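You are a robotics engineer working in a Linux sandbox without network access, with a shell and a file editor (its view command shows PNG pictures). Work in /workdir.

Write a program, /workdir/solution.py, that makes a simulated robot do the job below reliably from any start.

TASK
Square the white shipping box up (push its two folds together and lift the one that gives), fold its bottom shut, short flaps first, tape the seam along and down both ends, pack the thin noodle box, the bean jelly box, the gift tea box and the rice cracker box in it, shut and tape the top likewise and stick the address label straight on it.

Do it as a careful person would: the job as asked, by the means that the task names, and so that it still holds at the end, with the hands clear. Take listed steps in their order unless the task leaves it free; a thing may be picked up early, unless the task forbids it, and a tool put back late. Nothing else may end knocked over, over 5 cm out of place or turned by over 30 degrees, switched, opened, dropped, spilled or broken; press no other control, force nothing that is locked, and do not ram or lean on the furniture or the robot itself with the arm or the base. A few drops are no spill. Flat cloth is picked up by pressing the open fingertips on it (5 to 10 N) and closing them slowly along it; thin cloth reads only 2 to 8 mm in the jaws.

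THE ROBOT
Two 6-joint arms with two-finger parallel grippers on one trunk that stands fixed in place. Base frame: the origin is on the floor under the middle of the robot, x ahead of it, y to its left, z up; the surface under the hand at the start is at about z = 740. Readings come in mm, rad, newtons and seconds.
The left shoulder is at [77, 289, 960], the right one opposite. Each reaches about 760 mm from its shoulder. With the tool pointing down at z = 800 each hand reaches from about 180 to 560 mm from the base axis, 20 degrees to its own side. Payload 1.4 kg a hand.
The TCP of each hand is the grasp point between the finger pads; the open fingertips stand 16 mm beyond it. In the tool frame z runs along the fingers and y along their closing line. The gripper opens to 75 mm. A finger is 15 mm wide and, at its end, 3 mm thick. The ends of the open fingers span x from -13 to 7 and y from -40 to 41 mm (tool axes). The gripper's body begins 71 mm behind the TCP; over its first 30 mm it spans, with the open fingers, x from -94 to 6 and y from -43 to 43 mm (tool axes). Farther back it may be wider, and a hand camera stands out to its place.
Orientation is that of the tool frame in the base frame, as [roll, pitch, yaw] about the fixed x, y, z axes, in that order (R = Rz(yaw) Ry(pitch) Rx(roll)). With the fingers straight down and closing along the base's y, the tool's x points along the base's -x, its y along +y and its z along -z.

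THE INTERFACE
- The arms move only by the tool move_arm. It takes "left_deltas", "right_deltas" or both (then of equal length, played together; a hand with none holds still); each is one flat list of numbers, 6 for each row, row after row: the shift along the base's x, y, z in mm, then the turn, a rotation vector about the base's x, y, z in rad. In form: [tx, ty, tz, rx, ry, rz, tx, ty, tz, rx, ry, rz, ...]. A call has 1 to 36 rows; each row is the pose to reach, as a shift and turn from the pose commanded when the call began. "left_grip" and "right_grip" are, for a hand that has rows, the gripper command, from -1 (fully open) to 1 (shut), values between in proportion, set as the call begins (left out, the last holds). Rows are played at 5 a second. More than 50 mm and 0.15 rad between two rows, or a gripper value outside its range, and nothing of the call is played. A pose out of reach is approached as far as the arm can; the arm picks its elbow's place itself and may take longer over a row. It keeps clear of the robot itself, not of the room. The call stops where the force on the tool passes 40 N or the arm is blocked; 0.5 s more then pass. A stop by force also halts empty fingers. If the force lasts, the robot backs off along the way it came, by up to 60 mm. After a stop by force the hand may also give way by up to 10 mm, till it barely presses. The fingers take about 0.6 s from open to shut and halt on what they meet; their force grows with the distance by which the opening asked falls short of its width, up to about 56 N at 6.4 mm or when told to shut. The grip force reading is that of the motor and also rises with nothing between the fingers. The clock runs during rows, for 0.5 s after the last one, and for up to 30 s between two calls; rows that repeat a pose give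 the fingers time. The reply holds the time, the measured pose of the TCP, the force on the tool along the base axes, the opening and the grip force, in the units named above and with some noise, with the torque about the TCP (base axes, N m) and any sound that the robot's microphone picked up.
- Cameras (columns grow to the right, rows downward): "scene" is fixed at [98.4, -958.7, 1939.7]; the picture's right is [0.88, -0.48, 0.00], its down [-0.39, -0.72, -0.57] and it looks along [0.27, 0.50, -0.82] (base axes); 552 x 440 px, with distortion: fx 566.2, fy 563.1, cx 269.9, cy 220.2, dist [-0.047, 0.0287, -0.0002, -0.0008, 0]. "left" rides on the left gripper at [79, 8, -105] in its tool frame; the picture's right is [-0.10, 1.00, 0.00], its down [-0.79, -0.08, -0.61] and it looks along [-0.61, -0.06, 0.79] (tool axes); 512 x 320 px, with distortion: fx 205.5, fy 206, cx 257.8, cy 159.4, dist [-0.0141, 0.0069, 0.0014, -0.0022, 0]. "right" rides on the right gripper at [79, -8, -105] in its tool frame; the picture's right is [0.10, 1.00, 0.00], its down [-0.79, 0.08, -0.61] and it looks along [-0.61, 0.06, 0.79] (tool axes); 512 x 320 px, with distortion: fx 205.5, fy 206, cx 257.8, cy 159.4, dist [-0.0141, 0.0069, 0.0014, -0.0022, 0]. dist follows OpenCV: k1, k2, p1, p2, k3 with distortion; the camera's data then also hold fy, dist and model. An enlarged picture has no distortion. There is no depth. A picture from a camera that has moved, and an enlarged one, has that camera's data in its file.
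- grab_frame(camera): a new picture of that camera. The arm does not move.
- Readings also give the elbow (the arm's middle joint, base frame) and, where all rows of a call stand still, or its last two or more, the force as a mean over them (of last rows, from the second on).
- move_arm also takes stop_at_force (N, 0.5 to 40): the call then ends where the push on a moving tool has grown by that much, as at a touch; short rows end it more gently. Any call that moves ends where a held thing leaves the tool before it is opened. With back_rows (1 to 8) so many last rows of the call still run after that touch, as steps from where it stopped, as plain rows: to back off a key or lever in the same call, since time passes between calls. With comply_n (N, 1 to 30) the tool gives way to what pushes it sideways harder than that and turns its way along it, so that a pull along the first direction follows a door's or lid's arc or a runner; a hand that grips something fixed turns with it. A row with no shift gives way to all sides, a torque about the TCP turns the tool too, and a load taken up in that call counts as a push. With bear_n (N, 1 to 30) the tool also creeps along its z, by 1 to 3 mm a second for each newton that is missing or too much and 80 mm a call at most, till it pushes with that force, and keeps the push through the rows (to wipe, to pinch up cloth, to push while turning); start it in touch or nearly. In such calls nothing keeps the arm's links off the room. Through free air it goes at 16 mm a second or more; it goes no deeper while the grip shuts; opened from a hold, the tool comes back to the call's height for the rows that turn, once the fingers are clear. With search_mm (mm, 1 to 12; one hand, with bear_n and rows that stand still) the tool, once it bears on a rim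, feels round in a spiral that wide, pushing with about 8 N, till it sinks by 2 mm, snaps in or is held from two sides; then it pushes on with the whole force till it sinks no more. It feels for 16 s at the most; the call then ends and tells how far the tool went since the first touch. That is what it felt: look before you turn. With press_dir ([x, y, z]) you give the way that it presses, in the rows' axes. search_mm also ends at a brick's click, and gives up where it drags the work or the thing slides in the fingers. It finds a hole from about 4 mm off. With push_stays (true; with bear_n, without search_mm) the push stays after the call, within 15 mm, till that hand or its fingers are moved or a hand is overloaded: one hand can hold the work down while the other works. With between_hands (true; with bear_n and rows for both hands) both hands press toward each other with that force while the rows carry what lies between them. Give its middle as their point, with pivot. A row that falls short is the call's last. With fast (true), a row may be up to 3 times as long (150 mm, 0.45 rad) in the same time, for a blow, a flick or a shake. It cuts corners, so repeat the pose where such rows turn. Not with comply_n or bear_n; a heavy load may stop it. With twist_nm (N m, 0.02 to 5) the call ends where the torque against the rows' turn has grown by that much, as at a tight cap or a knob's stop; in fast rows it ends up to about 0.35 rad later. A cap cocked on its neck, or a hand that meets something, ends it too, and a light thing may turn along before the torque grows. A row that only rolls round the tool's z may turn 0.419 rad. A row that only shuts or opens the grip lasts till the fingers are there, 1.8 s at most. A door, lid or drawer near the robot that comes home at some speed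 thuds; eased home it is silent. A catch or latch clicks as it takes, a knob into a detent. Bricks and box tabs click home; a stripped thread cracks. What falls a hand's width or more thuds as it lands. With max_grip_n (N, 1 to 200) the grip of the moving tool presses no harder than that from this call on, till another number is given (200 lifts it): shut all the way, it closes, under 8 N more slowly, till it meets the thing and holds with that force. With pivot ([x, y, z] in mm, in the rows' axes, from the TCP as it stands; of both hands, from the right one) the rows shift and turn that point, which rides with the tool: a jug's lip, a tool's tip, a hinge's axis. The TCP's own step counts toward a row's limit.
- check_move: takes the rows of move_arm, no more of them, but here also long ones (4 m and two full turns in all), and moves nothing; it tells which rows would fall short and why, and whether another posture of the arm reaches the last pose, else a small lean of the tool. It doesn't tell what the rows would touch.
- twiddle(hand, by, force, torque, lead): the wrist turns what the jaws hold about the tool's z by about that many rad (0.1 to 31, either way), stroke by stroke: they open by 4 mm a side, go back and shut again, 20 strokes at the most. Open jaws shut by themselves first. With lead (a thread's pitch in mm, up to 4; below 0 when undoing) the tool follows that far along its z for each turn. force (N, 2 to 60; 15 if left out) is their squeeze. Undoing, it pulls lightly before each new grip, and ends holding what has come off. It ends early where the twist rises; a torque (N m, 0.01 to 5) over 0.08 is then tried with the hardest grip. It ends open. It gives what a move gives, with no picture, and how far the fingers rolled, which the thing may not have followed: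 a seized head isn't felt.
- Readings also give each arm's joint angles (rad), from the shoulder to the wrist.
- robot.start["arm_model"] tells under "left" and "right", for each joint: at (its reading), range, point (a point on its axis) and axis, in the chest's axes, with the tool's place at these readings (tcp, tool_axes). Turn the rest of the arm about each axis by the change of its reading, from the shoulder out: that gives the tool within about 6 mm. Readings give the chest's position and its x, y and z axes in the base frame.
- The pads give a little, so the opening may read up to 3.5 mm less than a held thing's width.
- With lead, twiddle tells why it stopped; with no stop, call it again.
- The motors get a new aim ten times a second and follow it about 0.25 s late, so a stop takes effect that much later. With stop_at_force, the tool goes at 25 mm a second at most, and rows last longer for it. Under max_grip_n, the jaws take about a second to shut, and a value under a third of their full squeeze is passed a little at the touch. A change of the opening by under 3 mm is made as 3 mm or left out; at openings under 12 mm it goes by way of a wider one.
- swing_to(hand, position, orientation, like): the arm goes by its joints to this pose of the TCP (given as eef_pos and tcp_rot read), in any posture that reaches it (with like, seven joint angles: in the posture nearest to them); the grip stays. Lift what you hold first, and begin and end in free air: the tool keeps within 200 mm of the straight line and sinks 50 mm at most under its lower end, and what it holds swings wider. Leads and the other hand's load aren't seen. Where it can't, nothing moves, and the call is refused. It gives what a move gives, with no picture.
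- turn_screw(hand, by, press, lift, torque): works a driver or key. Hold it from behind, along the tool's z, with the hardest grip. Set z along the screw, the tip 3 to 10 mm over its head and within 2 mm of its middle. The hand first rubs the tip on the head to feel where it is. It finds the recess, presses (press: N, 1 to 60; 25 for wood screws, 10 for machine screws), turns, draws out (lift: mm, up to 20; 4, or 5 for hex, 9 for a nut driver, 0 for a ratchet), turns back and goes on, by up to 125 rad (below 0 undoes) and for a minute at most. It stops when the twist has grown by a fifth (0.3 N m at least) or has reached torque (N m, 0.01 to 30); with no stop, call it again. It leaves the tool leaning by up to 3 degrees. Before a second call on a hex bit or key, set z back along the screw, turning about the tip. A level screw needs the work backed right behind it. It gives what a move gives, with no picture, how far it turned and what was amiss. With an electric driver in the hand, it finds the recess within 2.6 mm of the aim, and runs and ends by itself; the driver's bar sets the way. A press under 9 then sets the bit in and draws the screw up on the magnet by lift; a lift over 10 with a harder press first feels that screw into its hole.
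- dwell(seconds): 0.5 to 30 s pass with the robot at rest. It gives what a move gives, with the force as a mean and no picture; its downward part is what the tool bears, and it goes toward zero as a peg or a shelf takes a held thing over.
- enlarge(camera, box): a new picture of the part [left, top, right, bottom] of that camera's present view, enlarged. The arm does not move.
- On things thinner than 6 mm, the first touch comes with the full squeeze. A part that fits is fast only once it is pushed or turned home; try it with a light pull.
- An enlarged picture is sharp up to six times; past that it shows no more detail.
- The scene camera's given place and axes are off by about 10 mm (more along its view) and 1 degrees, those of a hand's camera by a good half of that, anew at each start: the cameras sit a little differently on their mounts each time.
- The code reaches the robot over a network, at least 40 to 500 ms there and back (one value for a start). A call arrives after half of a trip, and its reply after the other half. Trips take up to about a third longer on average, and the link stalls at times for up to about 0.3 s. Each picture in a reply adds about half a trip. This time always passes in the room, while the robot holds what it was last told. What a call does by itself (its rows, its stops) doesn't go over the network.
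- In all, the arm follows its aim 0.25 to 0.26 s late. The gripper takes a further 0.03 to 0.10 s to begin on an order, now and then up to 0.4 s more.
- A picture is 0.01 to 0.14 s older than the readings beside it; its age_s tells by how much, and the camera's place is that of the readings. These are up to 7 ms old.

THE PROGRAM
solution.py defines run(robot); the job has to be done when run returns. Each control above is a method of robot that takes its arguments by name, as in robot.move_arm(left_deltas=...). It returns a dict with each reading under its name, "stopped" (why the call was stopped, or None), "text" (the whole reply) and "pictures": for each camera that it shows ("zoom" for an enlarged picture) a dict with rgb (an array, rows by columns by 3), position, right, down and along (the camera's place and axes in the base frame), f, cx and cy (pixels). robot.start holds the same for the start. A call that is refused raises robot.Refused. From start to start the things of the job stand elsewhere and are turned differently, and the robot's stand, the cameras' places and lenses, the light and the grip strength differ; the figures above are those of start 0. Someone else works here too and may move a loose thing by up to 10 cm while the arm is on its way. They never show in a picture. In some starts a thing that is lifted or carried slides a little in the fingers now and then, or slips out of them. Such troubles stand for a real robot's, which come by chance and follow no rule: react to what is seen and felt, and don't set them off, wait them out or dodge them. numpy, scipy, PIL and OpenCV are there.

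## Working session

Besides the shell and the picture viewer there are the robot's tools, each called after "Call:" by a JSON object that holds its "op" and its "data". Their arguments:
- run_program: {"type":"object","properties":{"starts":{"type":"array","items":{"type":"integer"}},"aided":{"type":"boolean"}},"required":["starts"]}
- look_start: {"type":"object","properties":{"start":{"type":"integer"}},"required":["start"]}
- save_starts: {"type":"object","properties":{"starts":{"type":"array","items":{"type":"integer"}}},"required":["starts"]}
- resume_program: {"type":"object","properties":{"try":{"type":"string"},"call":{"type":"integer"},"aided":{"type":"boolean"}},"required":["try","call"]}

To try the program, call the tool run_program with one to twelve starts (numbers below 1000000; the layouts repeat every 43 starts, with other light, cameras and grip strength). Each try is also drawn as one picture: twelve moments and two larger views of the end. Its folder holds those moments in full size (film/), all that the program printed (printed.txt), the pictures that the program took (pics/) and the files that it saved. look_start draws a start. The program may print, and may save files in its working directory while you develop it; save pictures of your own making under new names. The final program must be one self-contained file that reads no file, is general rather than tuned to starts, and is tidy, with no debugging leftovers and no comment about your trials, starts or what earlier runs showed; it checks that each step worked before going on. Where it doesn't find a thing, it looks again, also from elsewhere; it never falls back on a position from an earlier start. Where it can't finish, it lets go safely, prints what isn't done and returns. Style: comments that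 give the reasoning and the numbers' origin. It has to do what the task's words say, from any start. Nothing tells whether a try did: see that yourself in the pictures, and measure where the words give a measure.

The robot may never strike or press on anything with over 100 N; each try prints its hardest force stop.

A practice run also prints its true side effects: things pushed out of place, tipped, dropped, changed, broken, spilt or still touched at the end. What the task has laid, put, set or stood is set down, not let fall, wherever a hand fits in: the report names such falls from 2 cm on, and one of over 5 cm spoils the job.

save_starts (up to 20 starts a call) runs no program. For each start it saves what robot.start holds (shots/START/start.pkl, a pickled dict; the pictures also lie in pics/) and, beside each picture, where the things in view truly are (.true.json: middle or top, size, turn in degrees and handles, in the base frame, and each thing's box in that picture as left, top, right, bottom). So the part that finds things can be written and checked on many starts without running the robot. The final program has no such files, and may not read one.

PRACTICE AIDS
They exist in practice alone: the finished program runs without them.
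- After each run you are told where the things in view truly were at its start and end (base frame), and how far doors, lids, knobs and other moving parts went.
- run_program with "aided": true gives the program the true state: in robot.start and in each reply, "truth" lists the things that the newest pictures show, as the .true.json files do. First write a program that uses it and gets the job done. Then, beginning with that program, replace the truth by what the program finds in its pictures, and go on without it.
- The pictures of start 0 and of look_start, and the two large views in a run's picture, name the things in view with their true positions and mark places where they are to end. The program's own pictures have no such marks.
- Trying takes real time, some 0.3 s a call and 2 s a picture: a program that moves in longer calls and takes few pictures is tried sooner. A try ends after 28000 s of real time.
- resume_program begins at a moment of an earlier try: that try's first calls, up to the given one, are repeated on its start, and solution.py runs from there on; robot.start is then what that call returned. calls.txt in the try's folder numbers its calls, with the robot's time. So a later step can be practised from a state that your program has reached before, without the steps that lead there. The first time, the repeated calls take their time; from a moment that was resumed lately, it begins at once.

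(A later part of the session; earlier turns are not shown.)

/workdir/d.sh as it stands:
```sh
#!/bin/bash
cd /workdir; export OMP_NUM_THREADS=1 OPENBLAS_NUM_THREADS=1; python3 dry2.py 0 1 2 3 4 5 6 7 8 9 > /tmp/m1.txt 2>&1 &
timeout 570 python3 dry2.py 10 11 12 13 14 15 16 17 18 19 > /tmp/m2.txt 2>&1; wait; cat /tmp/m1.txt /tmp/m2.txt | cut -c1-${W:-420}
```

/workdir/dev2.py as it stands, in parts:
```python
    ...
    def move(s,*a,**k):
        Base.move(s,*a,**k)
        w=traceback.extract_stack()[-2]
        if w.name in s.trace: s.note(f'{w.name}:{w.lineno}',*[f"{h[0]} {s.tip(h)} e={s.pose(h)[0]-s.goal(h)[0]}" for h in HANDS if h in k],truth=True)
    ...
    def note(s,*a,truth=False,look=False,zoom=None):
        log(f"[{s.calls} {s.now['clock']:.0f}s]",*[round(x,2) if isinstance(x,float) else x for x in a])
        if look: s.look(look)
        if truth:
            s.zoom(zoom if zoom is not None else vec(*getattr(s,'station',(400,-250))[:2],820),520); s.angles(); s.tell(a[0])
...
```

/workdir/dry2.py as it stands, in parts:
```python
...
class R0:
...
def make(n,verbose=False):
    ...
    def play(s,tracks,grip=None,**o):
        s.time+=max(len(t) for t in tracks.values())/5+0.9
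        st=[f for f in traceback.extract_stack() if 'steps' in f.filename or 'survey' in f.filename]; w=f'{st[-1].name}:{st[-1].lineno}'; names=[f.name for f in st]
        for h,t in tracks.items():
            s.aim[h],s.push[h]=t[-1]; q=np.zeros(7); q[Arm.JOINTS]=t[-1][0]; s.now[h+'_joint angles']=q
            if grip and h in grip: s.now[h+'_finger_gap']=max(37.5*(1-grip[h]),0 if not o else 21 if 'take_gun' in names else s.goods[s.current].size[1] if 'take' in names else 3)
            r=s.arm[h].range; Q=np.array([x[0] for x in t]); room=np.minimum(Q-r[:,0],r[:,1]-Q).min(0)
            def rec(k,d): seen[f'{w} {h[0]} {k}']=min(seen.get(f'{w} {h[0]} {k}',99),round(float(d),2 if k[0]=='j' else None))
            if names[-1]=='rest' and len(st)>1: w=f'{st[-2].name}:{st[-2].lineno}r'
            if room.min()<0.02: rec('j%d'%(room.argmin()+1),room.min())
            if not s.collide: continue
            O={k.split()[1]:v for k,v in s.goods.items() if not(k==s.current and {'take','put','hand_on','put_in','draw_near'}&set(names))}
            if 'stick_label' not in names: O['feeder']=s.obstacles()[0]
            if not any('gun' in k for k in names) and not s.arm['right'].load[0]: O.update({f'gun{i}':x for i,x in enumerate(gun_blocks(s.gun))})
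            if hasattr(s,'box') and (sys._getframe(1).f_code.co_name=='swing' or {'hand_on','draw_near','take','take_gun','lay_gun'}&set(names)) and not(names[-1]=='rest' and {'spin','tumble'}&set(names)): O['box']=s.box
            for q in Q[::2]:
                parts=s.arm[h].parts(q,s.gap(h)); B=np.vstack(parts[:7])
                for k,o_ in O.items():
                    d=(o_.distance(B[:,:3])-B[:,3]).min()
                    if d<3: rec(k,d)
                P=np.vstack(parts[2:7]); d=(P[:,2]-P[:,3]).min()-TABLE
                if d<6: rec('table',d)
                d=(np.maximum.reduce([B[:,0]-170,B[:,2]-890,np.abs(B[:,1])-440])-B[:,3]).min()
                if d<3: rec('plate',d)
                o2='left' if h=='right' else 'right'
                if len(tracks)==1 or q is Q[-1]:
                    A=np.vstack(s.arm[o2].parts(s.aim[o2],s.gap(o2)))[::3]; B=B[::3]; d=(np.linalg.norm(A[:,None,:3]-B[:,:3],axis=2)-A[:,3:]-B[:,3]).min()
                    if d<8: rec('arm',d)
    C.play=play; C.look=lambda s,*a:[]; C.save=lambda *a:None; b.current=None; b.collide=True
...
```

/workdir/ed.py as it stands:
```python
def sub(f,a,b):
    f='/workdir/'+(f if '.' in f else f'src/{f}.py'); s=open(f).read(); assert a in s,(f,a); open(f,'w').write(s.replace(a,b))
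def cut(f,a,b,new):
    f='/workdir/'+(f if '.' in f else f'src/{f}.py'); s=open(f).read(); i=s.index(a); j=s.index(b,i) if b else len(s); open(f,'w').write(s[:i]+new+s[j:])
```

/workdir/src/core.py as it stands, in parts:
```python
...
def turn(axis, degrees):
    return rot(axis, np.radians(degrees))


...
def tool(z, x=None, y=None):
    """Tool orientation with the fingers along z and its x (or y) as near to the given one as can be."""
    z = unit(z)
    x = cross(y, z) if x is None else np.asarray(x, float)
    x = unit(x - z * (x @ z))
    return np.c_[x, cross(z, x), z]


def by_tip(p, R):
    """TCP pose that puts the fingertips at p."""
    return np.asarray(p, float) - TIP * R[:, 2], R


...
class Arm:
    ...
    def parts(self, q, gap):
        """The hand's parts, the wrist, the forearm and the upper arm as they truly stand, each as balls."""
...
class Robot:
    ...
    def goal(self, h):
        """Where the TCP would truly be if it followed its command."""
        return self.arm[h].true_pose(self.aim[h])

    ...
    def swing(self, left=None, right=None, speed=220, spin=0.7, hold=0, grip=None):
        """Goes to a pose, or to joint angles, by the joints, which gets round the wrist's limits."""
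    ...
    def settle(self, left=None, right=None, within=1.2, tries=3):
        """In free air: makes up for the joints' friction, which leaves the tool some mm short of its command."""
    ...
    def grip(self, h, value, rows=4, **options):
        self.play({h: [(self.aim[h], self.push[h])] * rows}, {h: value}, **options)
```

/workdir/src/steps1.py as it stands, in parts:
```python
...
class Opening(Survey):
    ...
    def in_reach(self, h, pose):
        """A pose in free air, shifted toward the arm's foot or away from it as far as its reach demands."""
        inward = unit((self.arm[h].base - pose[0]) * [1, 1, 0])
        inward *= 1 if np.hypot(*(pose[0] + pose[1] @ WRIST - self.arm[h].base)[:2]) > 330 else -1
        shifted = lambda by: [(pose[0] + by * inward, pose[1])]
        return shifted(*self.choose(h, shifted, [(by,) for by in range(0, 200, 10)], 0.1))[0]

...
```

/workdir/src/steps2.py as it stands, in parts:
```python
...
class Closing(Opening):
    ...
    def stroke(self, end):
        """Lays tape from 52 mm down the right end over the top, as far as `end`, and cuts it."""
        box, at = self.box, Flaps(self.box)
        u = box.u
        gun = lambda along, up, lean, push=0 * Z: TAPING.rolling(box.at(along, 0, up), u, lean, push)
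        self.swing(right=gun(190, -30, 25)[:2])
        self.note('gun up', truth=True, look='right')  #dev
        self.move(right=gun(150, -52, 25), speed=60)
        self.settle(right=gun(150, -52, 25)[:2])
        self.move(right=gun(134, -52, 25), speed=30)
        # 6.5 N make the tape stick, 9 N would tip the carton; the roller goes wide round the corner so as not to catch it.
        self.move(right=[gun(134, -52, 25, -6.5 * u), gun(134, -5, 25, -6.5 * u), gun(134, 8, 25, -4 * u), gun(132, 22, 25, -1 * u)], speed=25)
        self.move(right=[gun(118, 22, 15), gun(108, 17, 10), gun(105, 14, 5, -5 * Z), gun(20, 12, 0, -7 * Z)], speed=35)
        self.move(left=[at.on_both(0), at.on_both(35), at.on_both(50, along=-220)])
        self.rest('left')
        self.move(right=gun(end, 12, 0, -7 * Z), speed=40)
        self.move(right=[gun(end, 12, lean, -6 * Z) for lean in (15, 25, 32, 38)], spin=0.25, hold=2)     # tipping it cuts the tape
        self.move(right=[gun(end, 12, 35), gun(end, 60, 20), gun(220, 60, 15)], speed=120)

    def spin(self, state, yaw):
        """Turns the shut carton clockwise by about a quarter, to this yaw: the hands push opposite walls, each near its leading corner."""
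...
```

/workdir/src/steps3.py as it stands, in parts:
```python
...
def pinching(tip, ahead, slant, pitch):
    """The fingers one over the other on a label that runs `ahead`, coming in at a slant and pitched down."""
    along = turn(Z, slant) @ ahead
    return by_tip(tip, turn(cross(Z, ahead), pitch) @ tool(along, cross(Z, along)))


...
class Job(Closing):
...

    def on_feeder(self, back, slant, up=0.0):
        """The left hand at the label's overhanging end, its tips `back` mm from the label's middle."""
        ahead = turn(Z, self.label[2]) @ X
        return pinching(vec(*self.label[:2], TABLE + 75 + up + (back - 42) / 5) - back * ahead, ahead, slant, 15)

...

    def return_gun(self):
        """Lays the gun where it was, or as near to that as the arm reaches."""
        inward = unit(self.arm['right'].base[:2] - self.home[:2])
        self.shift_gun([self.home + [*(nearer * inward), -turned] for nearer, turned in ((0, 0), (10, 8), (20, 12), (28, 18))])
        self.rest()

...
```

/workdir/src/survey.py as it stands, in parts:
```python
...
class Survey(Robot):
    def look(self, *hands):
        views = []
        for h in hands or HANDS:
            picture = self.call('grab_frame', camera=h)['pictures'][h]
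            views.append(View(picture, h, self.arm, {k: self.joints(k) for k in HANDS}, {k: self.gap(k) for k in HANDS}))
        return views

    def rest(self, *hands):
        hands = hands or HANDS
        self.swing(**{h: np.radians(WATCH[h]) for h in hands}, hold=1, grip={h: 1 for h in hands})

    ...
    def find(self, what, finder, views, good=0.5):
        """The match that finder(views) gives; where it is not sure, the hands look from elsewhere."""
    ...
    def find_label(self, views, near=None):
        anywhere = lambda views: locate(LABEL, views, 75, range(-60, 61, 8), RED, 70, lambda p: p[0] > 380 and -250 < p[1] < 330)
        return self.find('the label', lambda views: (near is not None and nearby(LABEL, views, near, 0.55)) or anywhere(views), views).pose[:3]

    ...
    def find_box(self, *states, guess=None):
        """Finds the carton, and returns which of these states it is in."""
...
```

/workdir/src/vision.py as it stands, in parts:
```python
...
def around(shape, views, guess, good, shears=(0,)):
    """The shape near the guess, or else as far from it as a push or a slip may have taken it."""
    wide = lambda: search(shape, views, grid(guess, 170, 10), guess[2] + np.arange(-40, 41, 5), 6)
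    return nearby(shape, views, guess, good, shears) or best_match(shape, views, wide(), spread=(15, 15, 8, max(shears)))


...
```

```bash
cd /workdir && python3 - <<'E'
from ed import *
cut('steps3',"    def on_feeder","    def return_gun",'''    def on_feeder(self, slant, pitch, back, up=0.0):
        """The left hand at the label's overhanging end, its tips `back` mm from the label's middle."""
        ahead = turn(Z, self.label[2]) @ X
        return pinching(vec(*self.label[:2], TABLE + 75 + up + (back - 42) * pitch / 75) - back * ahead, ahead, slant, pitch)

    def on_lid(self, slant, along, up):
        return pinching(self.box.at(along, 42, up), self.box.u, slant, 25)

    def take_label(self):
        """Pinches the label's free end and peels it off the feeder. Returns the slant at which the fingers hold it."""
        def ease(how):
            taking = [self.on_feeder(*how, *at) for at in ((80, 40), (72,), (42,))]
            room = min(self.room('left', taking, 30), self.room('left', [self.on_lid(how[0], -22, 72), self.on_lid(how[0], -41, 12)]))
            spare = min(self.spare('left', pose, [self.box], 30) for pose in taking)
            return min(room / 0.1, spare / 15, 1) - abs(how[0] + 35) / 200 - how[1] / 100

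        for _ in range(3):
            before, how = self.label, max(((slant, pitch) for slant in range(-65, -24, 10) for pitch in (15, 24, 33)), key=ease)
            self.swing(left=self.in_reach('left', self.on_feeder(*how, 90, 60)), hold=1, grip={'left': 0.2})
            self.label = self.find_label(self.look('left'), self.label)
            if np.abs(self.label - before).max() < 10:
                break
        self.note('label', self.label, how, ease(how))  #dev
        for back, speed in ((72, 150), (42, 40)):
            self.move(left=self.on_feeder(*how, back), speed=speed)
            self.settle(left=self.on_feeder(*how, back))
        self.grip('left', 1, 8, max_grip_n=20)
        self.move(left=self.on_feeder(*how, 52, 12), speed=20)
        self.move(left=self.in_reach('left', self.on_feeder(*how, 95, 60)), speed=30)
        self.note('label off', look='left', truth=True)  #dev
        return how[0]

    def stick_label(self):
        """As the instruction card shows it: on top, along the seam and beside it."""
        self.spin(SHUT, -8)                                             # the seam now points where the left hand can lay the label
        box, slant = self.box, self.take_label()
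        self.swing(left=self.on_lid(slant, -22, 72))
        self.settle(left=self.on_lid(slant, -22, 72))
        self.note('label held', look='right')  #dev
        # The far end droops and lands first; the hand then draws back as it sinks, so that the label lies down taut.
        self.move(left=[self.on_lid(slant, *w) for w in ((-22, 58), (-32, 40), (-38, 25), (-41, 12))], speed=30)
        dab = lambda along, up, push=0: (*by_tip(box.at(along, 42, up), tool(0.2 * box.u - Z, -box.u)), -push * Z)
        dabs = lambda *places: [dab(along, *w) for along in places for w in ((13,), (0, 6), (0, 6), (13,))]
        self.swing(right=dab(45, 70)[:2], grip={'right': -0.3})
        self.note('label laid', look='right')  #dev
        self.move(right=dabs(45, 15, 5)[:-1], speed=60)
        self.grip('left', 0.75, max_grip_n=200)
        p, R = self.goal('left')
        self.move(left=(p - 27 * R[:, 2] + 3 * Z, R), speed=25)
        self.move(left=(p - 27 * R[:, 2] + 60 * (box.v + Z), R), speed=80)
        self.rest('left')
        self.move(right=[dab(5, 13)] + dabs(-20, -47) + [dab(-47, 60)], speed=60)
        self.rest()
        self.find_box(SHUT)
        box = self.box
        band = self.find('the label on the carton', lambda views: around(BAND, views, (*box.at(0, 42)[:2], box.yaw), 0.5), self.look()).pose
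        self.note('band', band[:3], box.pose, truth=True)  #dev
        if abs(band[2] - box.yaw) > 10:
            print('The label is not straight.')

''')
cut('steps2',"        self.move(right=gun(150, -52, 25), speed=60)","        self.move(right=[gun(118","""        low = -52 if box.size[2] > 150 else -47                         # on the shut carton, clear of the bottom's tape
        self.move(right=gun(150, low, 25), speed=60)
        self.settle(right=gun(150, low, 25)[:2])
        self.move(right=gun(134, low, 25), speed=30)
        # 6.5 N make the tape stick, 9 N would tip the carton; the roller goes wide round the corner so as not to catch it.
        self.move(right=[gun(134, low, 25, -6.5 * u), gun(134, -5, 25, -6.5 * u), gun(134, 8, 25, -4 * u), gun(132, 22, 25, -1 * u)], speed=25)
""")
sub('dry2.py',"if 'stick_label' not in names","if 'take_label' not in names")
sub('dry2.py',"                    if d<8: rec('arm',d)","""                    if d<0: rec('arm',d)
                    A=np.vstack(s.arm[o2].parts(s.aim[o2],s.gap(o2))[5:]); B=np.vstack(parts[3:4]+parts[5:]); d=(np.linalg.norm(A[:,None,:3]-B[:,:3],axis=2)-A[:,3:]-B[:,3]).min()
                    if d<22: rec('ARM',d)""")
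E
W=330 ./d.sh
```

```text
0 ok 1023 [ 400. -255.  -90.] [ 270.4 -714.5    0. ] 2hn pn pj pt hc pc   (6s)
1 ok 1079 [ 400. -235.  -90.] [ 312.6 -690.     6. ] 2hn pn hj pj ht pt hc pc  spin:205 l plate 2 (6s)
2 ok 1065 [ 400. -235.  -90.] [ 312.6 -689.9    6. ] 2hn pn hj pj ht pt hc pc  spin:205 l plate 2 (6s)
3 ok 1040 [ 400. -235.  -90.] [ 312.5 -690.1    6. ] 2hn pn pj ht pt hc pc  spin:205 l plate 2 (5s)
4 ok 1042 [ 406. -265.  -90.] [ 332.1 -730.5    6. ] 2hn pn hj pj ht pt pc   (6s)
5 ok 1083 [ 400. -255.  -90.] [ 297.8 -716.5    3. ] 2pj ht pt hc pc dn 1hn pn   (6s)
6 ok 1074 [ 400. -235.  -90.] [ 312.4 -689.9    6. ] 2hn pn hj pj ht pt hc pc  spin:205 l plate 2 (6s)
7 ok 1023 [ 400. -275.  -90.] [ 303.5 -730.2    3. ] 2pj hn pn ht pt pc   (6s)
8 ok 1025 [ 400. -275.  -90.] [ 248.3 -724.7   -3. ] 2hn pn pj pt hc pc   (6s)
9 ok 1050 [ 400. -265.  -90.] [ 297.7 -716.3    3. ] 2hn pn pj ht pt hc pc   (6s)
10 ok 1046 [ 400. -245.  -90.] [ 291.5 -702.6    3. ] 2hn pn pj ht pt hc pc  take:94 r feeder 2 (6s)
11 ok 1050 [ 400. -265.  -90.] [ 270.4 -714.2    0. ] 2hn pn pj ht pt hc pc   (6s)
12 ok 1038 [ 400. -235.  -90.] [ 312.5 -690.     6. ] 2hn pn pj ht pt hc pc  take:87 r box 2; spin:205 l plate 2 (5s)
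13 ok 1048 [ 400. -255.  -90.] [ 270.4 -714.2    0. ] 2hn pn hj pj pt hc pc   (6s)
14 ok 1041 [ 415. -265.  -90.] [ 332.2 -730.4    6. ] 2hn pn pj ht pt hc pc   (6s)
15 ok 1074 [ 400. -235.  -90.] [ 312.5 -690.2    6. ] 2hn pn hj pj ht pt hc pc  spin:205 l plate 2 (6s)
16 ok 1079 [ 415. -235.  -90.] [ 319.  -703.7    6. ] 2hn pn hj pj ht pt hc pc  take:94 l feeder 0 (5s)
17 ok 1042 [ 400. -235.  -90.] [ 312.5 -690.     6. ] 2pj hn pn ht pt hc pc  spin:205 l plate 2 (6s)
18 ok 1073 [ 400. -235.  -90.] [ 312.5 -690.     6. ] 2hn pn hj pj ht pt hc pc  spin:205 l plate 2 (6s)
19 ok 1100 [ 400. -235.  -90.] [ 312.6 -690.1    6. ] 2hn pn ht pt hc pc dj 1hj pj  spin:205 l plate 2 (6s)
```

```bash
cd /workdir && python3 - <<'E'
from ed import *
sub('steps3',"self.spin(SHUT, -8) ","self.spin(SHUT, -3) ")
E
python3 dry2.py 1 12 | cut -c1-300
```

```text
1 ok 1078 [ 400. -235.  -90.] [ 312.6 -690.     6. ] 2hn pn hj pj ht pt hc pc  spin:205 l plate 2 (6s)
12 ok 1038 [ 400. -235.  -90.] [ 312.5 -690.     6. ] 2hn pn pj ht pt hc pc  take:87 r box 2; spin:205 l plate 2 (5s)
```

Call:
{"op": "run_program", "data": {"starts": [1,2,3,4,5,7,12,15], "aided": true}}

```text
start 1: the program ran to its end; ended at 179 s after 99 calls; force stops 0; side effects: none; picture: runs/072_start1/film.png
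truly, at the start (base frame, mm): white shipping box middle [440.0, -65.0, 742.0], turned -90.0 degrees; thin noodle box middle [561.0, 299.0, 754.0], turned 87.0 degrees; white shipping box inside top [395.0, -65.0, 828.0], turned -90.0 degrees; bean jelly box middle [492.0, 275.0, 755.0], turned 95.0 degrees; gift tea box middle [454.0, 138.0, 760.0], turned -148.0 degrees; rice cracker box middle [305.0, 336.0, 760.0], turned -66.0 degrees; address label middle [575.0, 150.0, 815.0], turned -90.0 degrees; white shipping box left bottom flap middle [350.0, -30.0, 749.0], turned to 0.0 degrees (shut 90.0, open 0.0); white shipping box front bottom flap middle [346.0, -65.0, 742.0], turned to 0.0 degrees (shut 90.0, open 0.0); white shipping box left wall middle [440.0, -30.0, 749.0], turned to 2.0 degrees (shut 90.0, open 0.0); white shipping box back bottom flap middle [346.0, -235.0, 752.0], turned to 0.0 degrees (shut 90.0, open 0.0); white shipping box right bottom flap middle [350.0, -270.0, 745.0], turned to -0.0 degrees (shut 90.0, open 0.0); white shipping box back wall middle [440.0, -235.0, 752.0], turned to 178.0 degrees (shut 90.0, open 0.0); white shipping box left top flap middle [530.0, -30.0, 749.0], turned to 0.0 degrees (shut 90.0, open 0.0); white shipping box front top flap middle [534.0, -65.0, 742.0], turned to 0.0 degrees (shut 90.0, open 0.0); white shipping box right wall middle [440.0, -270.0, 745.0], turned to 2.0 degrees (shut 90.0, open 0.0)
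truly, at the end (base frame, mm): white shipping box middle [417.0, -258.0, 742.0], turned -88.0 degrees; thin noodle box middle [561.0, 299.0, 754.0], turned 87.0 degrees; white shipping box inside top [372.0, -260.0, 829.0], turned -88.0 degrees; bean jelly box middle [492.0, 275.0, 755.0], turned 95.0 degrees; gift tea box middle [454.0, 138.0, 760.0], turned -148.0 degrees; rice cracker box middle [305.0, 336.0, 760.0], turned -66.0 degrees; address label middle [575.0, 150.0, 815.0], turned -90.0 degrees; white shipping box back wall middle [424.0, -428.0, 752.0], turned to 178.0 degrees (shut 90.0, open 0.0); white shipping box left wall middle [415.0, -223.0, 749.0], turned to 2.0 degrees (shut 90.0, open 0.0); white shipping box right top flap middle [516.0, -459.0, 745.0], turned to 0.0 degrees (shut 90.0, open 0.0); white shipping box back bottom flap middle [331.0, -432.0, 752.0], turned to 0.0 degrees (shut 90.0, open 0.0); white shipping box back top flap middle [518.0, -424.0, 752.0], turned to 0.0 degrees (shut 90.0, open 0.0); white shipping box left top flap middle [505.0, -219.0, 749.0], turned to 0.0 degrees (shut 90.0, open 0.0); white shipping box left bottom flap middle [326.0, -227.0, 749.0], turned to 0.0 degrees (shut 90.0, open 0.0); white shipping box front top flap middle [511.0, -254.0, 742.0], turned to -0.0 degrees (shut 90.0, open 0.0); white shipping box front bottom flap middle [323.0, -262.0, 742.0], turned to 0.0 degrees (shut 90.0, open 0.0)
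truly, parts that move: white shipping box left bottom flap turns from 90 (shut) to 0 (open) degrees: 0 at the start, 0 to 0 on the way, 0 at the end; white shipping box front bottom flap turns from 90 (shut) to 0 (open) degrees: 0 at the start, 0 to 0 on the way, 0 at the end; white shipping box left wall turns from 90 (shut) to 0 (open) degrees: 2 at the start, 2 to 2 on the way, 2 at the end; white shipping box back bottom flap turns from 90 (shut) to 0 (open) degrees: 0 at the start, 0 to 0 on the way, 0 at the end; white shipping box right bottom flap turns from 90 (shut) to 0 (open) degrees: -0 at the start, -0 to -0 on the way, 0 at the end; white shipping box back wall turns from 90 (shut) to 0 (open) degrees: 178 at the start, 178 to 178 on the way, 178 at the end; white shipping box left top flap turns from 90 (shut) to 0 (open) degrees: 0 at the start, 0 to 0 on the way, 0 at the end; white shipping box front top flap turns from 90 (shut) to 0 (open) degrees: 0 at the start, 0 to 0 on the way, -0 at the end

start 2: the program ran to its end; ended at 466 s after 240 calls; force stops 0; side effects: none; picture: runs/072_start2/film.png
truly, at the start (base frame, mm): white shipping box middle [353.0, -236.0, 742.0], turned -79.0 degrees; thin noodle box middle [529.0, 124.0, 754.0], turned 3.0 degrees; white shipping box inside top [310.0, -244.0, 828.0], turned -79.0 degrees; bean jelly box middle [408.0, 23.0, 755.0], turned -171.0 degrees; gift tea box middle [516.0, 228.0, 760.0], turned 176.0 degrees; rice cracker box middle [364.0, 233.0, 760.0], turned -177.0 degrees; address label middle [554.0, 1.0, 815.0], turned -76.0 degrees; white shipping box left wall middle [347.0, -202.0, 749.0], turned to 2.0 degrees (shut 90.0, open 0.0); white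 shipping box left bottom flap middle [259.0, -218.0, 749.0], turned to 0.0 degrees (shut 90.0, open 0.0); white shipping box front bottom flap middle [261.0, -253.0, 742.0], turned to 0.0 degrees (shut 90.0, open 0.0); white shipping box left top flap middle [435.0, -185.0, 749.0], turned to 0.0 degrees (shut 90.0, open 0.0); white shipping box front top flap middle [446.0, -219.0, 742.0], turned to 0.0 degrees (shut 90.0, open 0.0); white shipping box back wall middle [385.0, -403.0, 752.0], turned to 178.0 degrees (shut 90.0, open 0.0); white shipping box back bottom flap middle [293.0, -420.0, 752.0], turned to 0.0 degrees (shut 90.0, open 0.0); white shipping box back top flap middle [477.0, -386.0, 752.0], turned to 0.0 degrees (shut 90.0, open 0.0); label feeder middle [579.0, 7.0, 777.0], turned -76.0 degrees
truly, at the end (base frame, mm): white shipping box middle [452.0, -222.0, 876.0], turned 96.0 degrees; thin noodle box middle [529.0, 124.0, 754.0], turned 3.0 degrees; white shipping box inside top [366.0, -232.0, 921.0], turned 96.0 degrees; bean jelly box middle [407.0, 26.0, 755.0], turned -174.0 degrees; address label middle [554.0, 1.0, 815.0], turned -76.0 degrees; white shipping box left wall middle [379.0, -352.0, 876.0], turned to 89.2 degrees (shut 90.0, open 0.0); white shipping box left bottom flap middle [375.0, -309.0, 925.0], turned to 87.9 degrees (shut 90.0, open 0.0); blue tape gun middle [323.0, -690.0, 769.0], turned 7.0 degrees; white shipping box left top flap middle [379.0, -351.0, 787.0], turned to 1.3 degrees (shut 90.0, open 0.0); white shipping box back bottom flap middle [302.0, -236.0, 963.0], turned to 32.9 degrees (shut 90.0, open 0.0); white shipping box front bottom flap middle [419.0, -226.0, 955.0], turned to 50.5 degrees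 (shut 90.0, open 0.0); white shipping box back wall middle [279.0, -239.0, 876.0], turned to 90.8 degrees (shut 90.0, open 0.0); white shipping box back top flap middle [280.0, -239.0, 783.0], turned to 0.6 degrees (shut 90.0, open 0.0); white shipping box right bottom flap middle [356.0, -152.0, 926.0], turned to 86.7 degrees (shut 90.0, open 0.0); white shipping box front top flap middle [451.0, -222.0, 783.0], turned to 0.7 degrees (shut 90.0, open 0.0)
truly, parts that move: white shipping box left wall turns from 90 (shut) to 0 (open) degrees: 2 at the start, 2 to 135 on the way, 89.2 at the end; white shipping box left bottom flap turns from 90 (shut) to 0 (open) degrees: 0 at the start, 0 to 103.5 on the way, 87.9 at the end; white shipping box front bottom flap turns from 90 (shut) to 0 (open) degrees: 0 at the start, 0 to 90.2 on the way, 50.5 at the end; white shipping box left top flap turns from 90 (shut) to 0 (open) degrees: 0 at the start, 0 to 4 on the way, 1.3 at the end; white shipping box front top flap turns from 90 (shut) to 0 (open) degrees: 0 at the start, -0.5 to 0.7 on the way, 0.7 at the end; white shipping box back wall turns from 90 (shut) to 0 (open) degrees: 178 at the start, 45 to 178 on the way, 90.8 at the end; white shipping box back bottom flap turns from 90 (shut) to 0 (open) degrees: 0 at the start, -0.8 to 73.9 on the way, 32.9 at the end; white shipping box back top flap turns from 90 (shut) to 0 (open) degrees: 0 at the start, -1.4 to 2.7 on the way, 0.6 at the end

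start 3: the program ran to its end; ended at 1084 s after 574 calls; force stops 0; side effects: gift carton back top is still touched; gift carton front top is still touched; gift gun is still touched; picture: runs/072_start3/film.png
truly, at the start (base frame, mm): thin noodle box middle [514.0, 259.0, 754.0], turned -147.0 degrees; white shipping box inside top [319.0, -133.0, 828.0], turned -87.0 degrees; bean jelly box middle [308.0, 61.0, 755.0], turned 8.0 degrees; gift tea box middle [341.0, 178.0, 760.0], turned 3.0 degrees; rice cracker box middle [289.0, 296.0, 760.0], turned -120.0 degrees; address label middle [529.0, 90.0, 815.0], turned -110.0 degrees; white shipping box left bottom flap middle [271.0, -100.0, 749.0], turned to 0.0 degrees (shut 90.0, open 0.0); white shipping box left wall middle [361.0, -95.0, 749.0], turned to 2.0 degrees (shut 90.0, open 0.0); white shipping box front bottom flap middle [269.0, -136.0, 742.0], turned to 0.0 degrees (shut 90.0, open 0.0); white shipping box left top flap middle [451.0, -90.0, 749.0], turned to 0.0 degrees (shut 90.0, open 0.0); white shipping box front top flap middle [457.0, -124.0, 742.0], turned to 0.0 degrees (shut 90.0, open 0.0); white shipping box back wall middle [373.0, -300.0, 752.0], turned to 178.0 degrees (shut 90.0, open 0.0); white shipping box back bottom flap middle [280.0, -305.0, 752.0], turned to 0.0 degrees (shut 90.0, open 0.0); white shipping box right bottom flap middle [286.0, -340.0, 745.0], turned to -0.0 degrees (shut 90.0, open 0.0); white shipping box back top flap middle [467.0, -294.0, 752.0], turned to 0.0 degrees (shut 90.0, open 0.0); white shipping box right wall middle [375.0, -335.0, 745.0], turned to 2.0 degrees (shut 90.0, open 0.0)
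truly, at the end (base frame, mm): white shipping box middle [406.0, -182.0, 792.0], turned -56.0 degrees; address label middle [529.0, 90.0, 815.0], turned -110.0 degrees; white shipping box left top flap middle [290.0, -165.0, 839.0], turned to 90.0 degrees (shut 90.0, open 0.0); white shipping box left wall middle [266.0, -129.0, 792.0], turned to 89.8 degrees (shut 90.0, open 0.0); blue tape gun middle [321.0, -699.0, 908.0], turned 5.0 degrees; white shipping box front top flap middle [370.0, -206.0, 843.0], turned to 90.2 degrees (shut 90.0, open 0.0); white shipping box back top flap middle [298.0, -255.0, 843.0], turned to 90.2 degrees (shut 90.0, open 0.0); white shipping box back wall middle [262.0, -279.0, 792.0], turned to 90.2 degrees (shut 90.0, open 0.0); white shipping box right top flap middle [377.0, -296.0, 839.0], turned to 90.0 degrees (shut 90.0, open 0.0); white shipping box right wall middle [401.0, -331.0, 792.0], turned to 89.8 degrees (shut 90.0, open 0.0); label feeder middle [553.0, 81.0, 777.0], turned -110.0 degrees
truly, parts that move: white shipping box left bottom flap turns from 90 (shut) to 0 (open) degrees: 0 at the start, 0 to 103.5 on the way, 89.7 at the end; white shipping box left wall turns from 90 (shut) to 0 (open) degrees: 2 at the start, 2 to 135 on the way, 89.8 at the end; white shipping box front bottom flap turns from 90 (shut) to 0 (open) degrees: 0 at the start, -1.2 to 90.3 on the way, 90 at the end; white shipping box left top flap turns from 90 (shut) to 0 (open) degrees: 0 at the start, 0 to 98.7 on the way, 90 at the end; white shipping box front top flap turns from 90 (shut) to 0 (open) degrees: 0 at the start, -0.6 to 90.3 on the way, 90.2 at the end; white shipping box back wall turns from 90 (shut) to 0 (open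) degrees: 178 at the start, 45 to 178 on the way, 90.2 at the end; white shipping box back bottom flap turns from 90 (shut) to 0 (open) degrees: 0 at the start, -0.1 to 90.3 on the way, 90 at the end; white shipping box right bottom flap turns from 90 (shut) to 0 (open) degrees: -0 at the start, -0.2 to 103.4 on the way, 89.7 at the end

start 4: the program ran to its end; ended at 322 s after 171 calls; force stops 0; side effects: none; picture: runs/072_start4/film.png
truly, at the start (base frame, mm): white shipping box middle [461.0, -236.0, 742.0], turned -78.0 degrees; thin noodle box middle [654.0, 105.0, 754.0], turned 172.0 degrees; white shipping box inside top [417.0, -245.0, 828.0], turned -78.0 degrees; bean jelly box middle [566.0, 243.0, 755.0], turned -169.0 degrees; gift tea box middle [514.0, -11.0, 760.0], turned -47.0 degrees; rice cracker box middle [389.0, -20.0, 760.0], turned 130.0 degrees; address label middle [675.0, -54.0, 815.0], turned -74.0 degrees; white shipping box left bottom flap middle [365.0, -220.0, 749.0], turned to 0.0 degrees (shut 90.0, open 0.0); white shipping box front bottom flap middle [369.0, -255.0, 742.0], turned to 0.0 degrees (shut 90.0, open 0.0); white shipping box left wall middle [453.0, -201.0, 749.0], turned to 2.0 degrees (shut 90.0, open 0.0); white shipping box left top flap middle [541.0, -183.0, 749.0], turned to 0.0 degrees (shut 90.0, open 0.0); white shipping box front top flap middle [552.0, -216.0, 742.0], turned to 0.0 degrees (shut 90.0, open 0.0); white shipping box back bottom flap middle [404.0, -421.0, 752.0], turned to 0.0 degrees (shut 90.0, open 0.0); white shipping box back wall middle [496.0, -402.0, 752.0], turned to 178.0 degrees (shut 90.0, open 0.0); label feeder middle [700.0, -47.0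, 777.0], turned -74.0 degrees
truly, at the end (base frame, mm): white shipping box middle [329.0, -258.0, 876.0], turned -115.0 degrees; thin noodle box middle [654.0, 105.0, 754.0], turned 172.0 degrees; white shipping box inside top [408.0, -294.0, 921.0], turned -115.0 degrees; bean jelly box middle [566.0, 243.0, 755.0], turned -169.0 degrees; gift tea box middle [514.0, -11.0, 760.0], turned -47.0 degrees; rice cracker box middle [389.0, -20.0, 760.0], turned 130.0 degrees; address label middle [675.0, -54.0, 815.0], turned -74.0 degrees; white shipping box right bottom flap middle [374.0, -367.0, 937.0], turned to 71.6 degrees (shut 90.0, open 0.0); white shipping box right wall middle [357.0, -404.0, 876.0], turned to 90.4 degrees (shut 90.0, open 0.0); white shipping box back bottom flap middle [488.0, -329.0, 970.0], turned to -0.8 degrees (shut 90.0, open 0.0); white shipping box right top flap middle [357.0, -404.0, 787.0], turned to 0.0 degrees (shut 90.0, open 0.0); white shipping box front bottom flap middle [333.0, -260.0, 970.0], turned to 6.0 degrees (shut 90.0, open 0.0); white shipping box back wall middle [487.0, -329.0, 876.0], turned to 89.6 degrees (shut 90.0, open 0.0); blue tape gun middle [315.0, -744.0, 769.0], turned 3.0 degrees; white shipping box left bottom flap middle [443.0, -218.0, 943.0], turned to 63.0 degrees (shut 90.0, open 0.0); white shipping box back top flap middle [486.0, -329.0, 783.0], turned to 1.3 degrees (shut 90.0, open 0.0)
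truly, parts that move: white shipping box left bottom flap turns from 90 (shut) to 0 (open) degrees: 0 at the start, 0 to 97.1 on the way, 63 at the end; white shipping box front bottom flap turns from 90 (shut) to 0 (open) degrees: 0 at the start, -0.8 to 19.7 on the way, 6 at the end; white shipping box left wall turns from 90 (shut) to 0 (open) degrees: 2 at the start, 2 to 135 on the way, 90.4 at the end; white shipping box left top flap turns from 90 (shut) to 0 (open) degrees: 0 at the start, 0 to 3.5 on the way, 1.3 at the end; white shipping box front top flap turns from 90 (shut) to 0 (open) degrees: 0 at the start, 0 to 0.8 on the way, 0.8 at the end; white shipping box back bottom flap turns from 90 (shut) to 0 (open) degrees: 0 at the start, -0.9 to 0 on the way, -0.8 at the end; white shipping box back wall turns from 90 (shut) to 0 (open) degrees: 178 at the start, 45 to 178 on the way, 89.6 at the end; white shipping box back top flap turns from 90 (shut) to 0 (open) degrees: 0 at the start, 0 to 1.3 on the way, 1.3 at the end

start 5: the program ran to its end; ended at 342 s after 152 calls; force stops 0; side effects: none; picture: runs/072_start5/film.png
truly, at the start (base frame, mm): thin noodle box middle [676.0, 191.0, 754.0], turned -104.0 degrees; white shipping box inside top [387.0, -211.0, 828.0], turned -91.0 degrees; bean jelly box middle [446.0, 11.0, 755.0], turned -48.0 degrees; gift tea box middle [560.0, 198.0, 760.0], turned -123.0 degrees; rice cracker box middle [419.0, 204.0, 760.0], turned 93.0 degrees; address label middle [641.0, 10.0, 815.0], turned -116.0 degrees; white shipping box left bottom flap middle [343.0, -174.0, 749.0], turned to 0.0 degrees (shut 90.0, open 0.0); white shipping box front bottom flap middle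 [338.0, -209.0, 742.0], turned to 0.0 degrees (shut 90.0, open 0.0); white shipping box left wall middle [433.0, -177.0, 749.0], turned to 2.0 degrees (shut 90.0, open 0.0); white shipping box left top flap middle [523.0, -179.0, 749.0], turned to 0.0 degrees (shut 90.0, open 0.0); white shipping box back bottom flap middle [334.0, -379.0, 752.0], turned to 0.0 degrees (shut 90.0, open 0.0); white shipping box front top flap middle [526.0, -214.0, 742.0], turned to 0.0 degrees (shut 90.0, open 0.0); white shipping box back wall middle [428.0, -381.0, 752.0], turned to 178.0 degrees (shut 90.0, open 0.0); white shipping box right bottom flap middle [337.0, -414.0, 745.0], turned to -0.0 degrees (shut 90.0, open 0.0); white shipping box right wall middle [427.0, -417.0, 745.0], turned to 2.0 degrees (shut 90.0, open 0.0); white shipping box back top flap middle [521.0, -384.0, 752.0], turned to 0.0 degrees (shut 90.0, open 0.0)
truly, at the end (base frame, mm): white shipping box middle [495.0, -123.0, 742.0], turned -113.0 degrees; thin noodle box middle [676.0, 191.0, 754.0], turned -104.0 degrees; white shipping box inside top [454.0, -106.0, 829.0], turned -113.0 degrees; bean jelly box middle [457.0, 44.0, 755.0], turned -21.0 degrees; gift tea box middle [560.0, 198.0, 760.0], turned -123.0 degrees; rice cracker box middle [419.0, 204.0, 760.0], turned 93.0 degrees; address label middle [641.0, 10.0, 815.0], turned -116.0 degrees; blue tape gun middle [340.0, -716.0, 769.0], turned 10.0 degrees; white shipping box right wall middle [416.0, -309.0, 766.0], turned to 16.8 degrees (shut 90.0, open 0.0); white shipping box right top flap middle [498.0, -344.0, 766.0], turned to 0.0 degrees (shut 90.0, open 0.0); white shipping box back wall middle [431.0, -273.0, 795.0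], turned to 163.2 degrees (shut 90.0, open 0.0); white shipping box back top flap middle [517.0, -310.0, 795.0], turned to 0.0 degrees (shut 90.0, open 0.0); white shipping box right bottom flap middle [333.0, -273.0, 766.0], turned to 0.0 degrees (shut 90.0, open 0.0); white shipping box back bottom flap middle [345.0, -236.0, 795.0], turned to 0.0 degrees (shut 90.0, open 0.0)
truly, parts that move: white shipping box left bottom flap turns from 90 (shut) to 0 (open) degrees: 0 at the start, 0 to 0.2 on the way, 0.2 at the end; white shipping box front bottom flap turns from 90 (shut) to 0 (open) degrees: 0 at the start, 0 to 0.8 on the way, 0.6 at the end; white shipping box left wall turns from 90 (shut) to 0 (open) degrees: 2 at the start, 2 to 135 on the way, 16.8 at the end; white shipping box left top flap turns from 90 (shut) to 0 (open) degrees: 0 at the start, 0 to 3.6 on the way, 1.3 at the end; white shipping box back bottom flap turns from 90 (shut) to 0 (open) degrees: 0 at the start, 0 to 0 on the way, 0 at the end; white shipping box front top flap turns from 90 (shut) to 0 (open) degrees: 0 at the start, 0 to 0 on the way, 0 at the end; white shipping box back wall turns from 90 (shut) to 0 (open) degrees: 178 at the start, 45 to 178 on the way, 163.2 at the end; white shipping box right bottom flap turns from 90 (shut) to 0 (open) degrees: -0 at the start, -0 to -0 on the way, 0 at the end

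start 7: the program ran to its end; ended at 215 s after 108 calls; force stops 0; side effects: gift carton is still touched; gift carton right is still touched; gift carton back is still touched; picture: runs/072_start7/film.png
truly, at the start (base frame, mm): white shipping box middle [457.0, -307.0, 742.0], turned -68.0 degrees; thin noodle box middle [522.0, 159.0, 754.0], turned -94.0 degrees; white shipping box inside top [416.0, -324.0, 828.0], turned -68.0 degrees; bean jelly box middle [450.0, -38.0, 755.0], turned 62.0 degrees; gift tea box middle [414.0, 150.0, 760.0], turned -7.0 degrees; rice cracker box middle [359.0, 34.0, 760.0], turned -89.0 degrees; address label middle [617.0, -22.0, 815.0], turned -90.0 degrees; white shipping box left bottom flap middle [361.0, -308.0, 749.0], turned to 0.0 degrees (shut 90.0, open 0.0); white shipping box front bottom flap middle [370.0, -342.0, 742.0], turned to 0.0 degrees (shut 90.0, open 0.0); white shipping box left wall middle [444.0, -275.0, 749.0], turned to 2.0 degrees (shut 90.0, open 0.0); white shipping box left top flap middle [528.0, -241.0, 749.0], turned to 0.0 degrees (shut 90.0, open 0.0); white shipping box front top flap middle [544.0, -273.0, 742.0], turned to 0.0 degrees (shut 90.0, open 0.0); white shipping box back bottom flap middle [433.0, -500.0, 752.0], turned to 0.0 degrees (shut 90.0, open 0.0); white shipping box back wall middle [520.0, -465.0, 752.0], turned to 178.0 degrees (shut 90.0, open 0.0); white shipping box back top flap middle [607.0, -430.0, 752.0], turned to 0.0 degrees (shut 90.0, open 0.0)
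truly, at the end (base frame, mm): white shipping box middle [402.0, -293.0, 742.0], turned -89.0 degrees; thin noodle box middle [522.0, 159.0, 754.0], turned -94.0 degrees; white shipping box inside top [358.0, -294.0, 828.0], turned -89.0 degrees; bean jelly box middle [450.0, -38.0, 755.0], turned 62.0 degrees; gift tea box middle [414.0, 150.0, 760.0], turned -7.0 degrees; rice cracker box middle [359.0, 34.0, 760.0], turned -89.0 degrees; address label middle [617.0, -22.0, 815.0], turned -90.0 degrees; white shipping box left wall middle [401.0, -254.0, 771.0], turned to 17.3 degrees (shut 90.0, open 0.0); white shipping box right wall middle [407.0, -495.0, 767.0], turned to 17.3 degrees (shut 90.0, open 0.0); white shipping box left top flap middle [491.0, -252.0, 771.0], turned to 0.0 degrees (shut 90.0, open 0.0); white shipping box left bottom flap middle [311.0, -256.0, 771.0], turned to 0.0 degrees (shut 90.0, open 0.0); white shipping box back wall middle [406.0, -455.0, 796.0], turned to 162.7 degrees (shut 90.0, open 0.0); white shipping box right bottom flap middle [317.0, -497.0, 767.0], turned to -0.1 degrees (shut 90.0, open 0.0); white shipping box right top flap middle [497.0, -493.0, 767.0], turned to -0.0 degrees (shut 90.0, open 0.0); white shipping box back bottom flap middle [312.0, -457.0, 796.0], turned to 0.4 degrees (shut 90.0, open 0.0); white shipping box front top flap middle [496.0, -291.0, 742.0], turned to 0.0 degrees (shut 90.0, open 0.0)
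truly, parts that move: white shipping box left bottom flap turns from 90 (shut) to 0 (open) degrees: 0 at the start, 0 to 0 on the way, 0 at the end; white shipping box front bottom flap turns from 90 (shut) to 0 (open) degrees: 0 at the start, 0 to 0 on the way, 0 at the end; white shipping box left wall turns from 90 (shut) to 0 (open) degrees: 2 at the start, 2 to 30 on the way, 17.3 at the end; white shipping box left top flap turns from 90 (shut) to 0 (open) degrees: 0 at the start, 0 to 0 on the way, 0 at the end; white shipping box front top flap turns from 90 (shut) to 0 (open) degrees: 0 at the start, 0 to 0 on the way, 0 at the end; white shipping box back bottom flap turns from 90 (shut) to 0 (open) degrees: 0 at the start, 0 to 0.4 on the way, 0.4 at the end; white shipping box back wall turns from 90 (shut) to 0 (open) degrees: 178 at the start, 150 to 178 on the way, 162.7 at the end; white shipping box back top flap turns from 90 (shut) to 0 (open) degrees: 0 at the start, 0 to 0 on the way, 0 at the end

start 12: the program ran to its end; ended at 656 s after 342 calls; force stops 1, the hardest at 53 N; side effects: gift noodles is still touched; gift carton front top is still touched; picture: runs/072_start12/film.png
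truly, at the start (base frame, mm): white shipping box middle [405.0, -116.0, 742.0], turned -90.0 degrees; thin noodle box middle [509.0, 268.0, 754.0], turned -21.0 degrees; white shipping box inside top [361.0, -117.0, 828.0], turned -90.0 degrees; bean jelly box middle [321.0, 53.0, 755.0], turned 8.0 degrees; gift tea box middle [362.0, 197.0, 760.0], turned 124.0 degrees; rice cracker box middle [297.0, 309.0, 760.0], turned -16.0 degrees; address label middle [497.0, 94.0, 815.0], turned -77.0 degrees; white shipping box left bottom flap middle [315.0, -82.0, 749.0], turned to 0.0 degrees (shut 90.0, open 0.0); white shipping box front bottom flap middle [311.0, -117.0, 742.0], turned to 0.0 degrees (shut 90.0, open 0.0); white shipping box left wall middle [405.0, -81.0, 749.0], turned to 2.0 degrees (shut 90.0, open 0.0); white shipping box back bottom flap middle [312.0, -287.0, 752.0], turned to 0.0 degrees (shut 90.0, open 0.0); white shipping box left top flap middle [495.0, -80.0, 749.0], turned to 0.0 degrees (shut 90.0, open 0.0); label feeder middle [523.0, 99.0, 777.0], turned -77.0 degrees; white shipping box front top flap middle [499.0, -116.0, 742.0], turned to 0.0 degrees (shut 90.0, open 0.0); white shipping box back wall middle [406.0, -286.0, 752.0], turned to 178.0 degrees (shut 90.0, open 0.0); white shipping box right bottom flap middle [317.0, -322.0, 745.0], turned to -0.0 degrees (shut 90.0, open 0.0)
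truly, at the end (base frame, mm): white shipping box middle [297.0, -197.0, 792.0], turned 44.0 degrees; thin noodle box middle [402.0, -240.0, 878.0], turned 89.0 degrees; bean jelly box middle [321.0, 53.0, 755.0], turned 8.0 degrees; gift tea box middle [362.0, 197.0, 760.0], turned 124.0 degrees; rice cracker box middle [297.0, 309.0, 760.0], turned -16.0 degrees; address label middle [497.0, 94.0, 815.0], turned -77.0 degrees; white shipping box right top flap middle [445.0, -175.0, 882.0], turned to -1.4 degrees (shut 90.0, open 0.0); white shipping box back top flap middle [417.0, -323.0, 886.0], turned to -0.9 degrees (shut 90.0, open 0.0); white shipping box front top flap middle [305.0, -206.0, 884.0], turned to 16.8 degrees (shut 90.0, open 0.0); white shipping box right wall middle [445.0, -176.0, 792.0], turned to 89.9 degrees (shut 90.0, open 0.0); white shipping box back wall middle [417.0, -323.0, 792.0], turned to 90.1 degrees (shut 90.0, open 0.0); white shipping box right bottom flap middle [414.0, -206.0, 746.0], turned to 90.0 degrees (shut 90.0, open 0.0); white shipping box back bottom flap middle [387.0, -292.0, 742.0], turned to 90.2 degrees (shut 90.0, open 0.0); white shipping box front bottom flap middle [326.0, -228.0, 742.0], turned to 90.2 degrees (shut 90.0, open 0.0); white shipping box left top flap middle [269.0, -344.0, 882.0], turned to 0.4 degrees (shut 90.0, open 0.0); white shipping box left bottom flap middle [300.0, -314.0, 746.0], turned to 90.0 degrees (shut 90.0, open 0.0)
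truly, parts that move: white shipping box left bottom flap turns from 90 (shut) to 0 (open) degrees: 0 at the start, 0 to 104.2 on the way, 90 at the end; white shipping box front bottom flap turns from 90 (shut) to 0 (open) degrees: 0 at the start, 0 to 90.3 on the way, 90.2 at the end; white shipping box left wall turns from 90 (shut) to 0 (open) degrees: 2 at the start, 2 to 135 on the way, 89.8 at the end; white shipping box back bottom flap turns from 90 (shut) to 0 (open) degrees: 0 at the start, -0.1 to 90.3 on the way, 90.2 at the end; white shipping box left top flap turns from 90 (shut) to 0 (open) degrees: 0 at the start, 0 to 3.8 on the way, 0.4 at the end; white shipping box front top flap turns from 90 (shut) to 0 (open) degrees: 0 at the start, -0.1 to 16.8 on the way, 16.8 at the end; white shipping box back wall turns from 90 (shut) to 0 (open) degrees: 178 at the start, 45 to 178 on the way, 90.1 at the end; white shipping box right bottom flap turns from 90 (shut) to 0 (open) degrees: -0 at the start, -0.2 to 103.7 on the way, 90 at the end

start 15: the program ran to its end; ended at 444 s after 210 calls; force stops 0; side effects: none; picture: runs/072_start15/film.png
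truly, at the start (base frame, mm): white shipping box middle [366.0, -122.0, 742.0], turned -72.0 degrees; thin noodle box middle [613.0, 292.0, 754.0], turned -110.0 degrees; white shipping box inside top [323.0, -135.0, 828.0], turned -72.0 degrees; bean jelly box middle [473.0, 97.0, 755.0], turned 0.0 degrees; gift tea box middle [441.0, 201.0, 760.0], turned -29.0 degrees; rice cracker box middle [332.0, 335.0, 760.0], turned -109.0 degrees; address label middle [632.0, 54.0, 815.0], turned -66.0 degrees; white shipping box left bottom flap middle [270.0, -116.0, 749.0], turned to 0.0 degrees (shut 90.0, open 0.0); white shipping box left wall middle [355.0, -88.0, 749.0], turned to 2.0 degrees (shut 90.0, open 0.0); white shipping box front bottom flap middle [277.0, -150.0, 742.0], turned to 0.0 degrees (shut 90.0, open 0.0); white shipping box left top flap middle [441.0, -61.0, 749.0], turned to 0.0 degrees (shut 90.0, open 0.0); white shipping box front top flap middle [455.0, -93.0, 742.0], turned to 0.0 degrees (shut 90.0, open 0.0); white shipping box back bottom flap middle [328.0, -312.0, 752.0], turned to 0.0 degrees (shut 90.0, open 0.0); label feeder middle [655.0, 65.0, 777.0], turned -66.0 degrees; white shipping box back wall middle [417.0, -284.0, 752.0], turned to 178.0 degrees (shut 90.0, open 0.0); white shipping box right bottom flap middle [342.0, -344.0, 745.0], turned to -0.0 degrees (shut 90.0, open 0.0)
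truly, at the end (base frame, mm): white shipping box middle [304.0, -163.0, 876.0], turned -132.0 degrees; thin noodle box middle [613.0, 292.0, 754.0], turned -110.0 degrees; bean jelly box middle [473.0, 97.0, 755.0], turned 0.0 degrees; gift tea box middle [441.0, 201.0, 760.0], turned -29.0 degrees; rice cracker box middle [332.0, 335.0, 760.0], turned -109.0 degrees; address label middle [632.0, 54.0, 815.0], turned -66.0 degrees; white shipping box back bottom flap middle [414.0, -260.0, 961.0], turned to 39.0 degrees (shut 90.0, open 0.0); white shipping box front bottom flap middle [329.0, -186.0, 955.0], turned to 50.6 degrees (shut 90.0, open 0.0); white shipping box right bottom flap middle [316.0, -279.0, 925.0], turned to 87.7 degrees (shut 90.0, open 0.0); white shipping box left bottom flap middle [422.0, -163.0, 926.0], turned to 86.9 degrees (shut 90.0, open 0.0); white shipping box back wall middle [434.0, -278.0, 876.0], turned to 89.6 degrees (shut 90.0, open 0.0); white shipping box right wall middle [287.0, -311.0, 876.0], turned to 90.4 degrees (shut 90.0, open 0.0); white shipping box left wall middle [450.0, -130.0, 876.0], turned to 90.4 degrees (shut 90.0, open 0.0); white shipping box front top flap middle [303.0, -163.0, 783.0], turned to -1.2 degrees (shut 90.0, open 0.0); white shipping box back top flap middle [433.0, -278.0, 783.0], turned to 1.2 degrees (shut 90.0, open 0.0); white shipping box left top flap middle [450.0, -131.0, 787.0], turned to 1.3 degrees (shut 90.0, open 0.0)
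truly, parts that move: white shipping box left bottom flap turns from 90 (shut) to 0 (open) degrees: 0 at the start, 0 to 103.7 on the way, 86.9 at the end; white shipping box left wall turns from 90 (shut) to 0 (open) degrees: 2 at the start, 2 to 135 on the way, 90.4 at the end; white shipping box front bottom flap turns from 90 (shut) to 0 (open) degrees: 0 at the start, 0 to 90.3 on the way, 50.6 at the end; white shipping box left top flap turns from 90 (shut) to 0 (open) degrees: 0 at the start, 0 to 4 on the way, 1.3 at the end; white shipping box front top flap turns from 90 (shut) to 0 (open) degrees: 0 at the start, -1.2 to 1.9 on the way, -1.2 at the end; white shipping box back bottom flap turns from 90 (shut) to 0 (open) degrees: 0 at the start, -0.1 to 75.6 on the way, 39 at the end; white shipping box back wall turns from 90 (shut) to 0 (open) degrees: 178 at the start, 45 to 178 on the way, 89.6 at the end; white shipping box right bottom flap turns from 90 (shut) to 0 (open) degrees: -0 at the start, -0.2 to 103.4 on the way, 87.7 at the end
```

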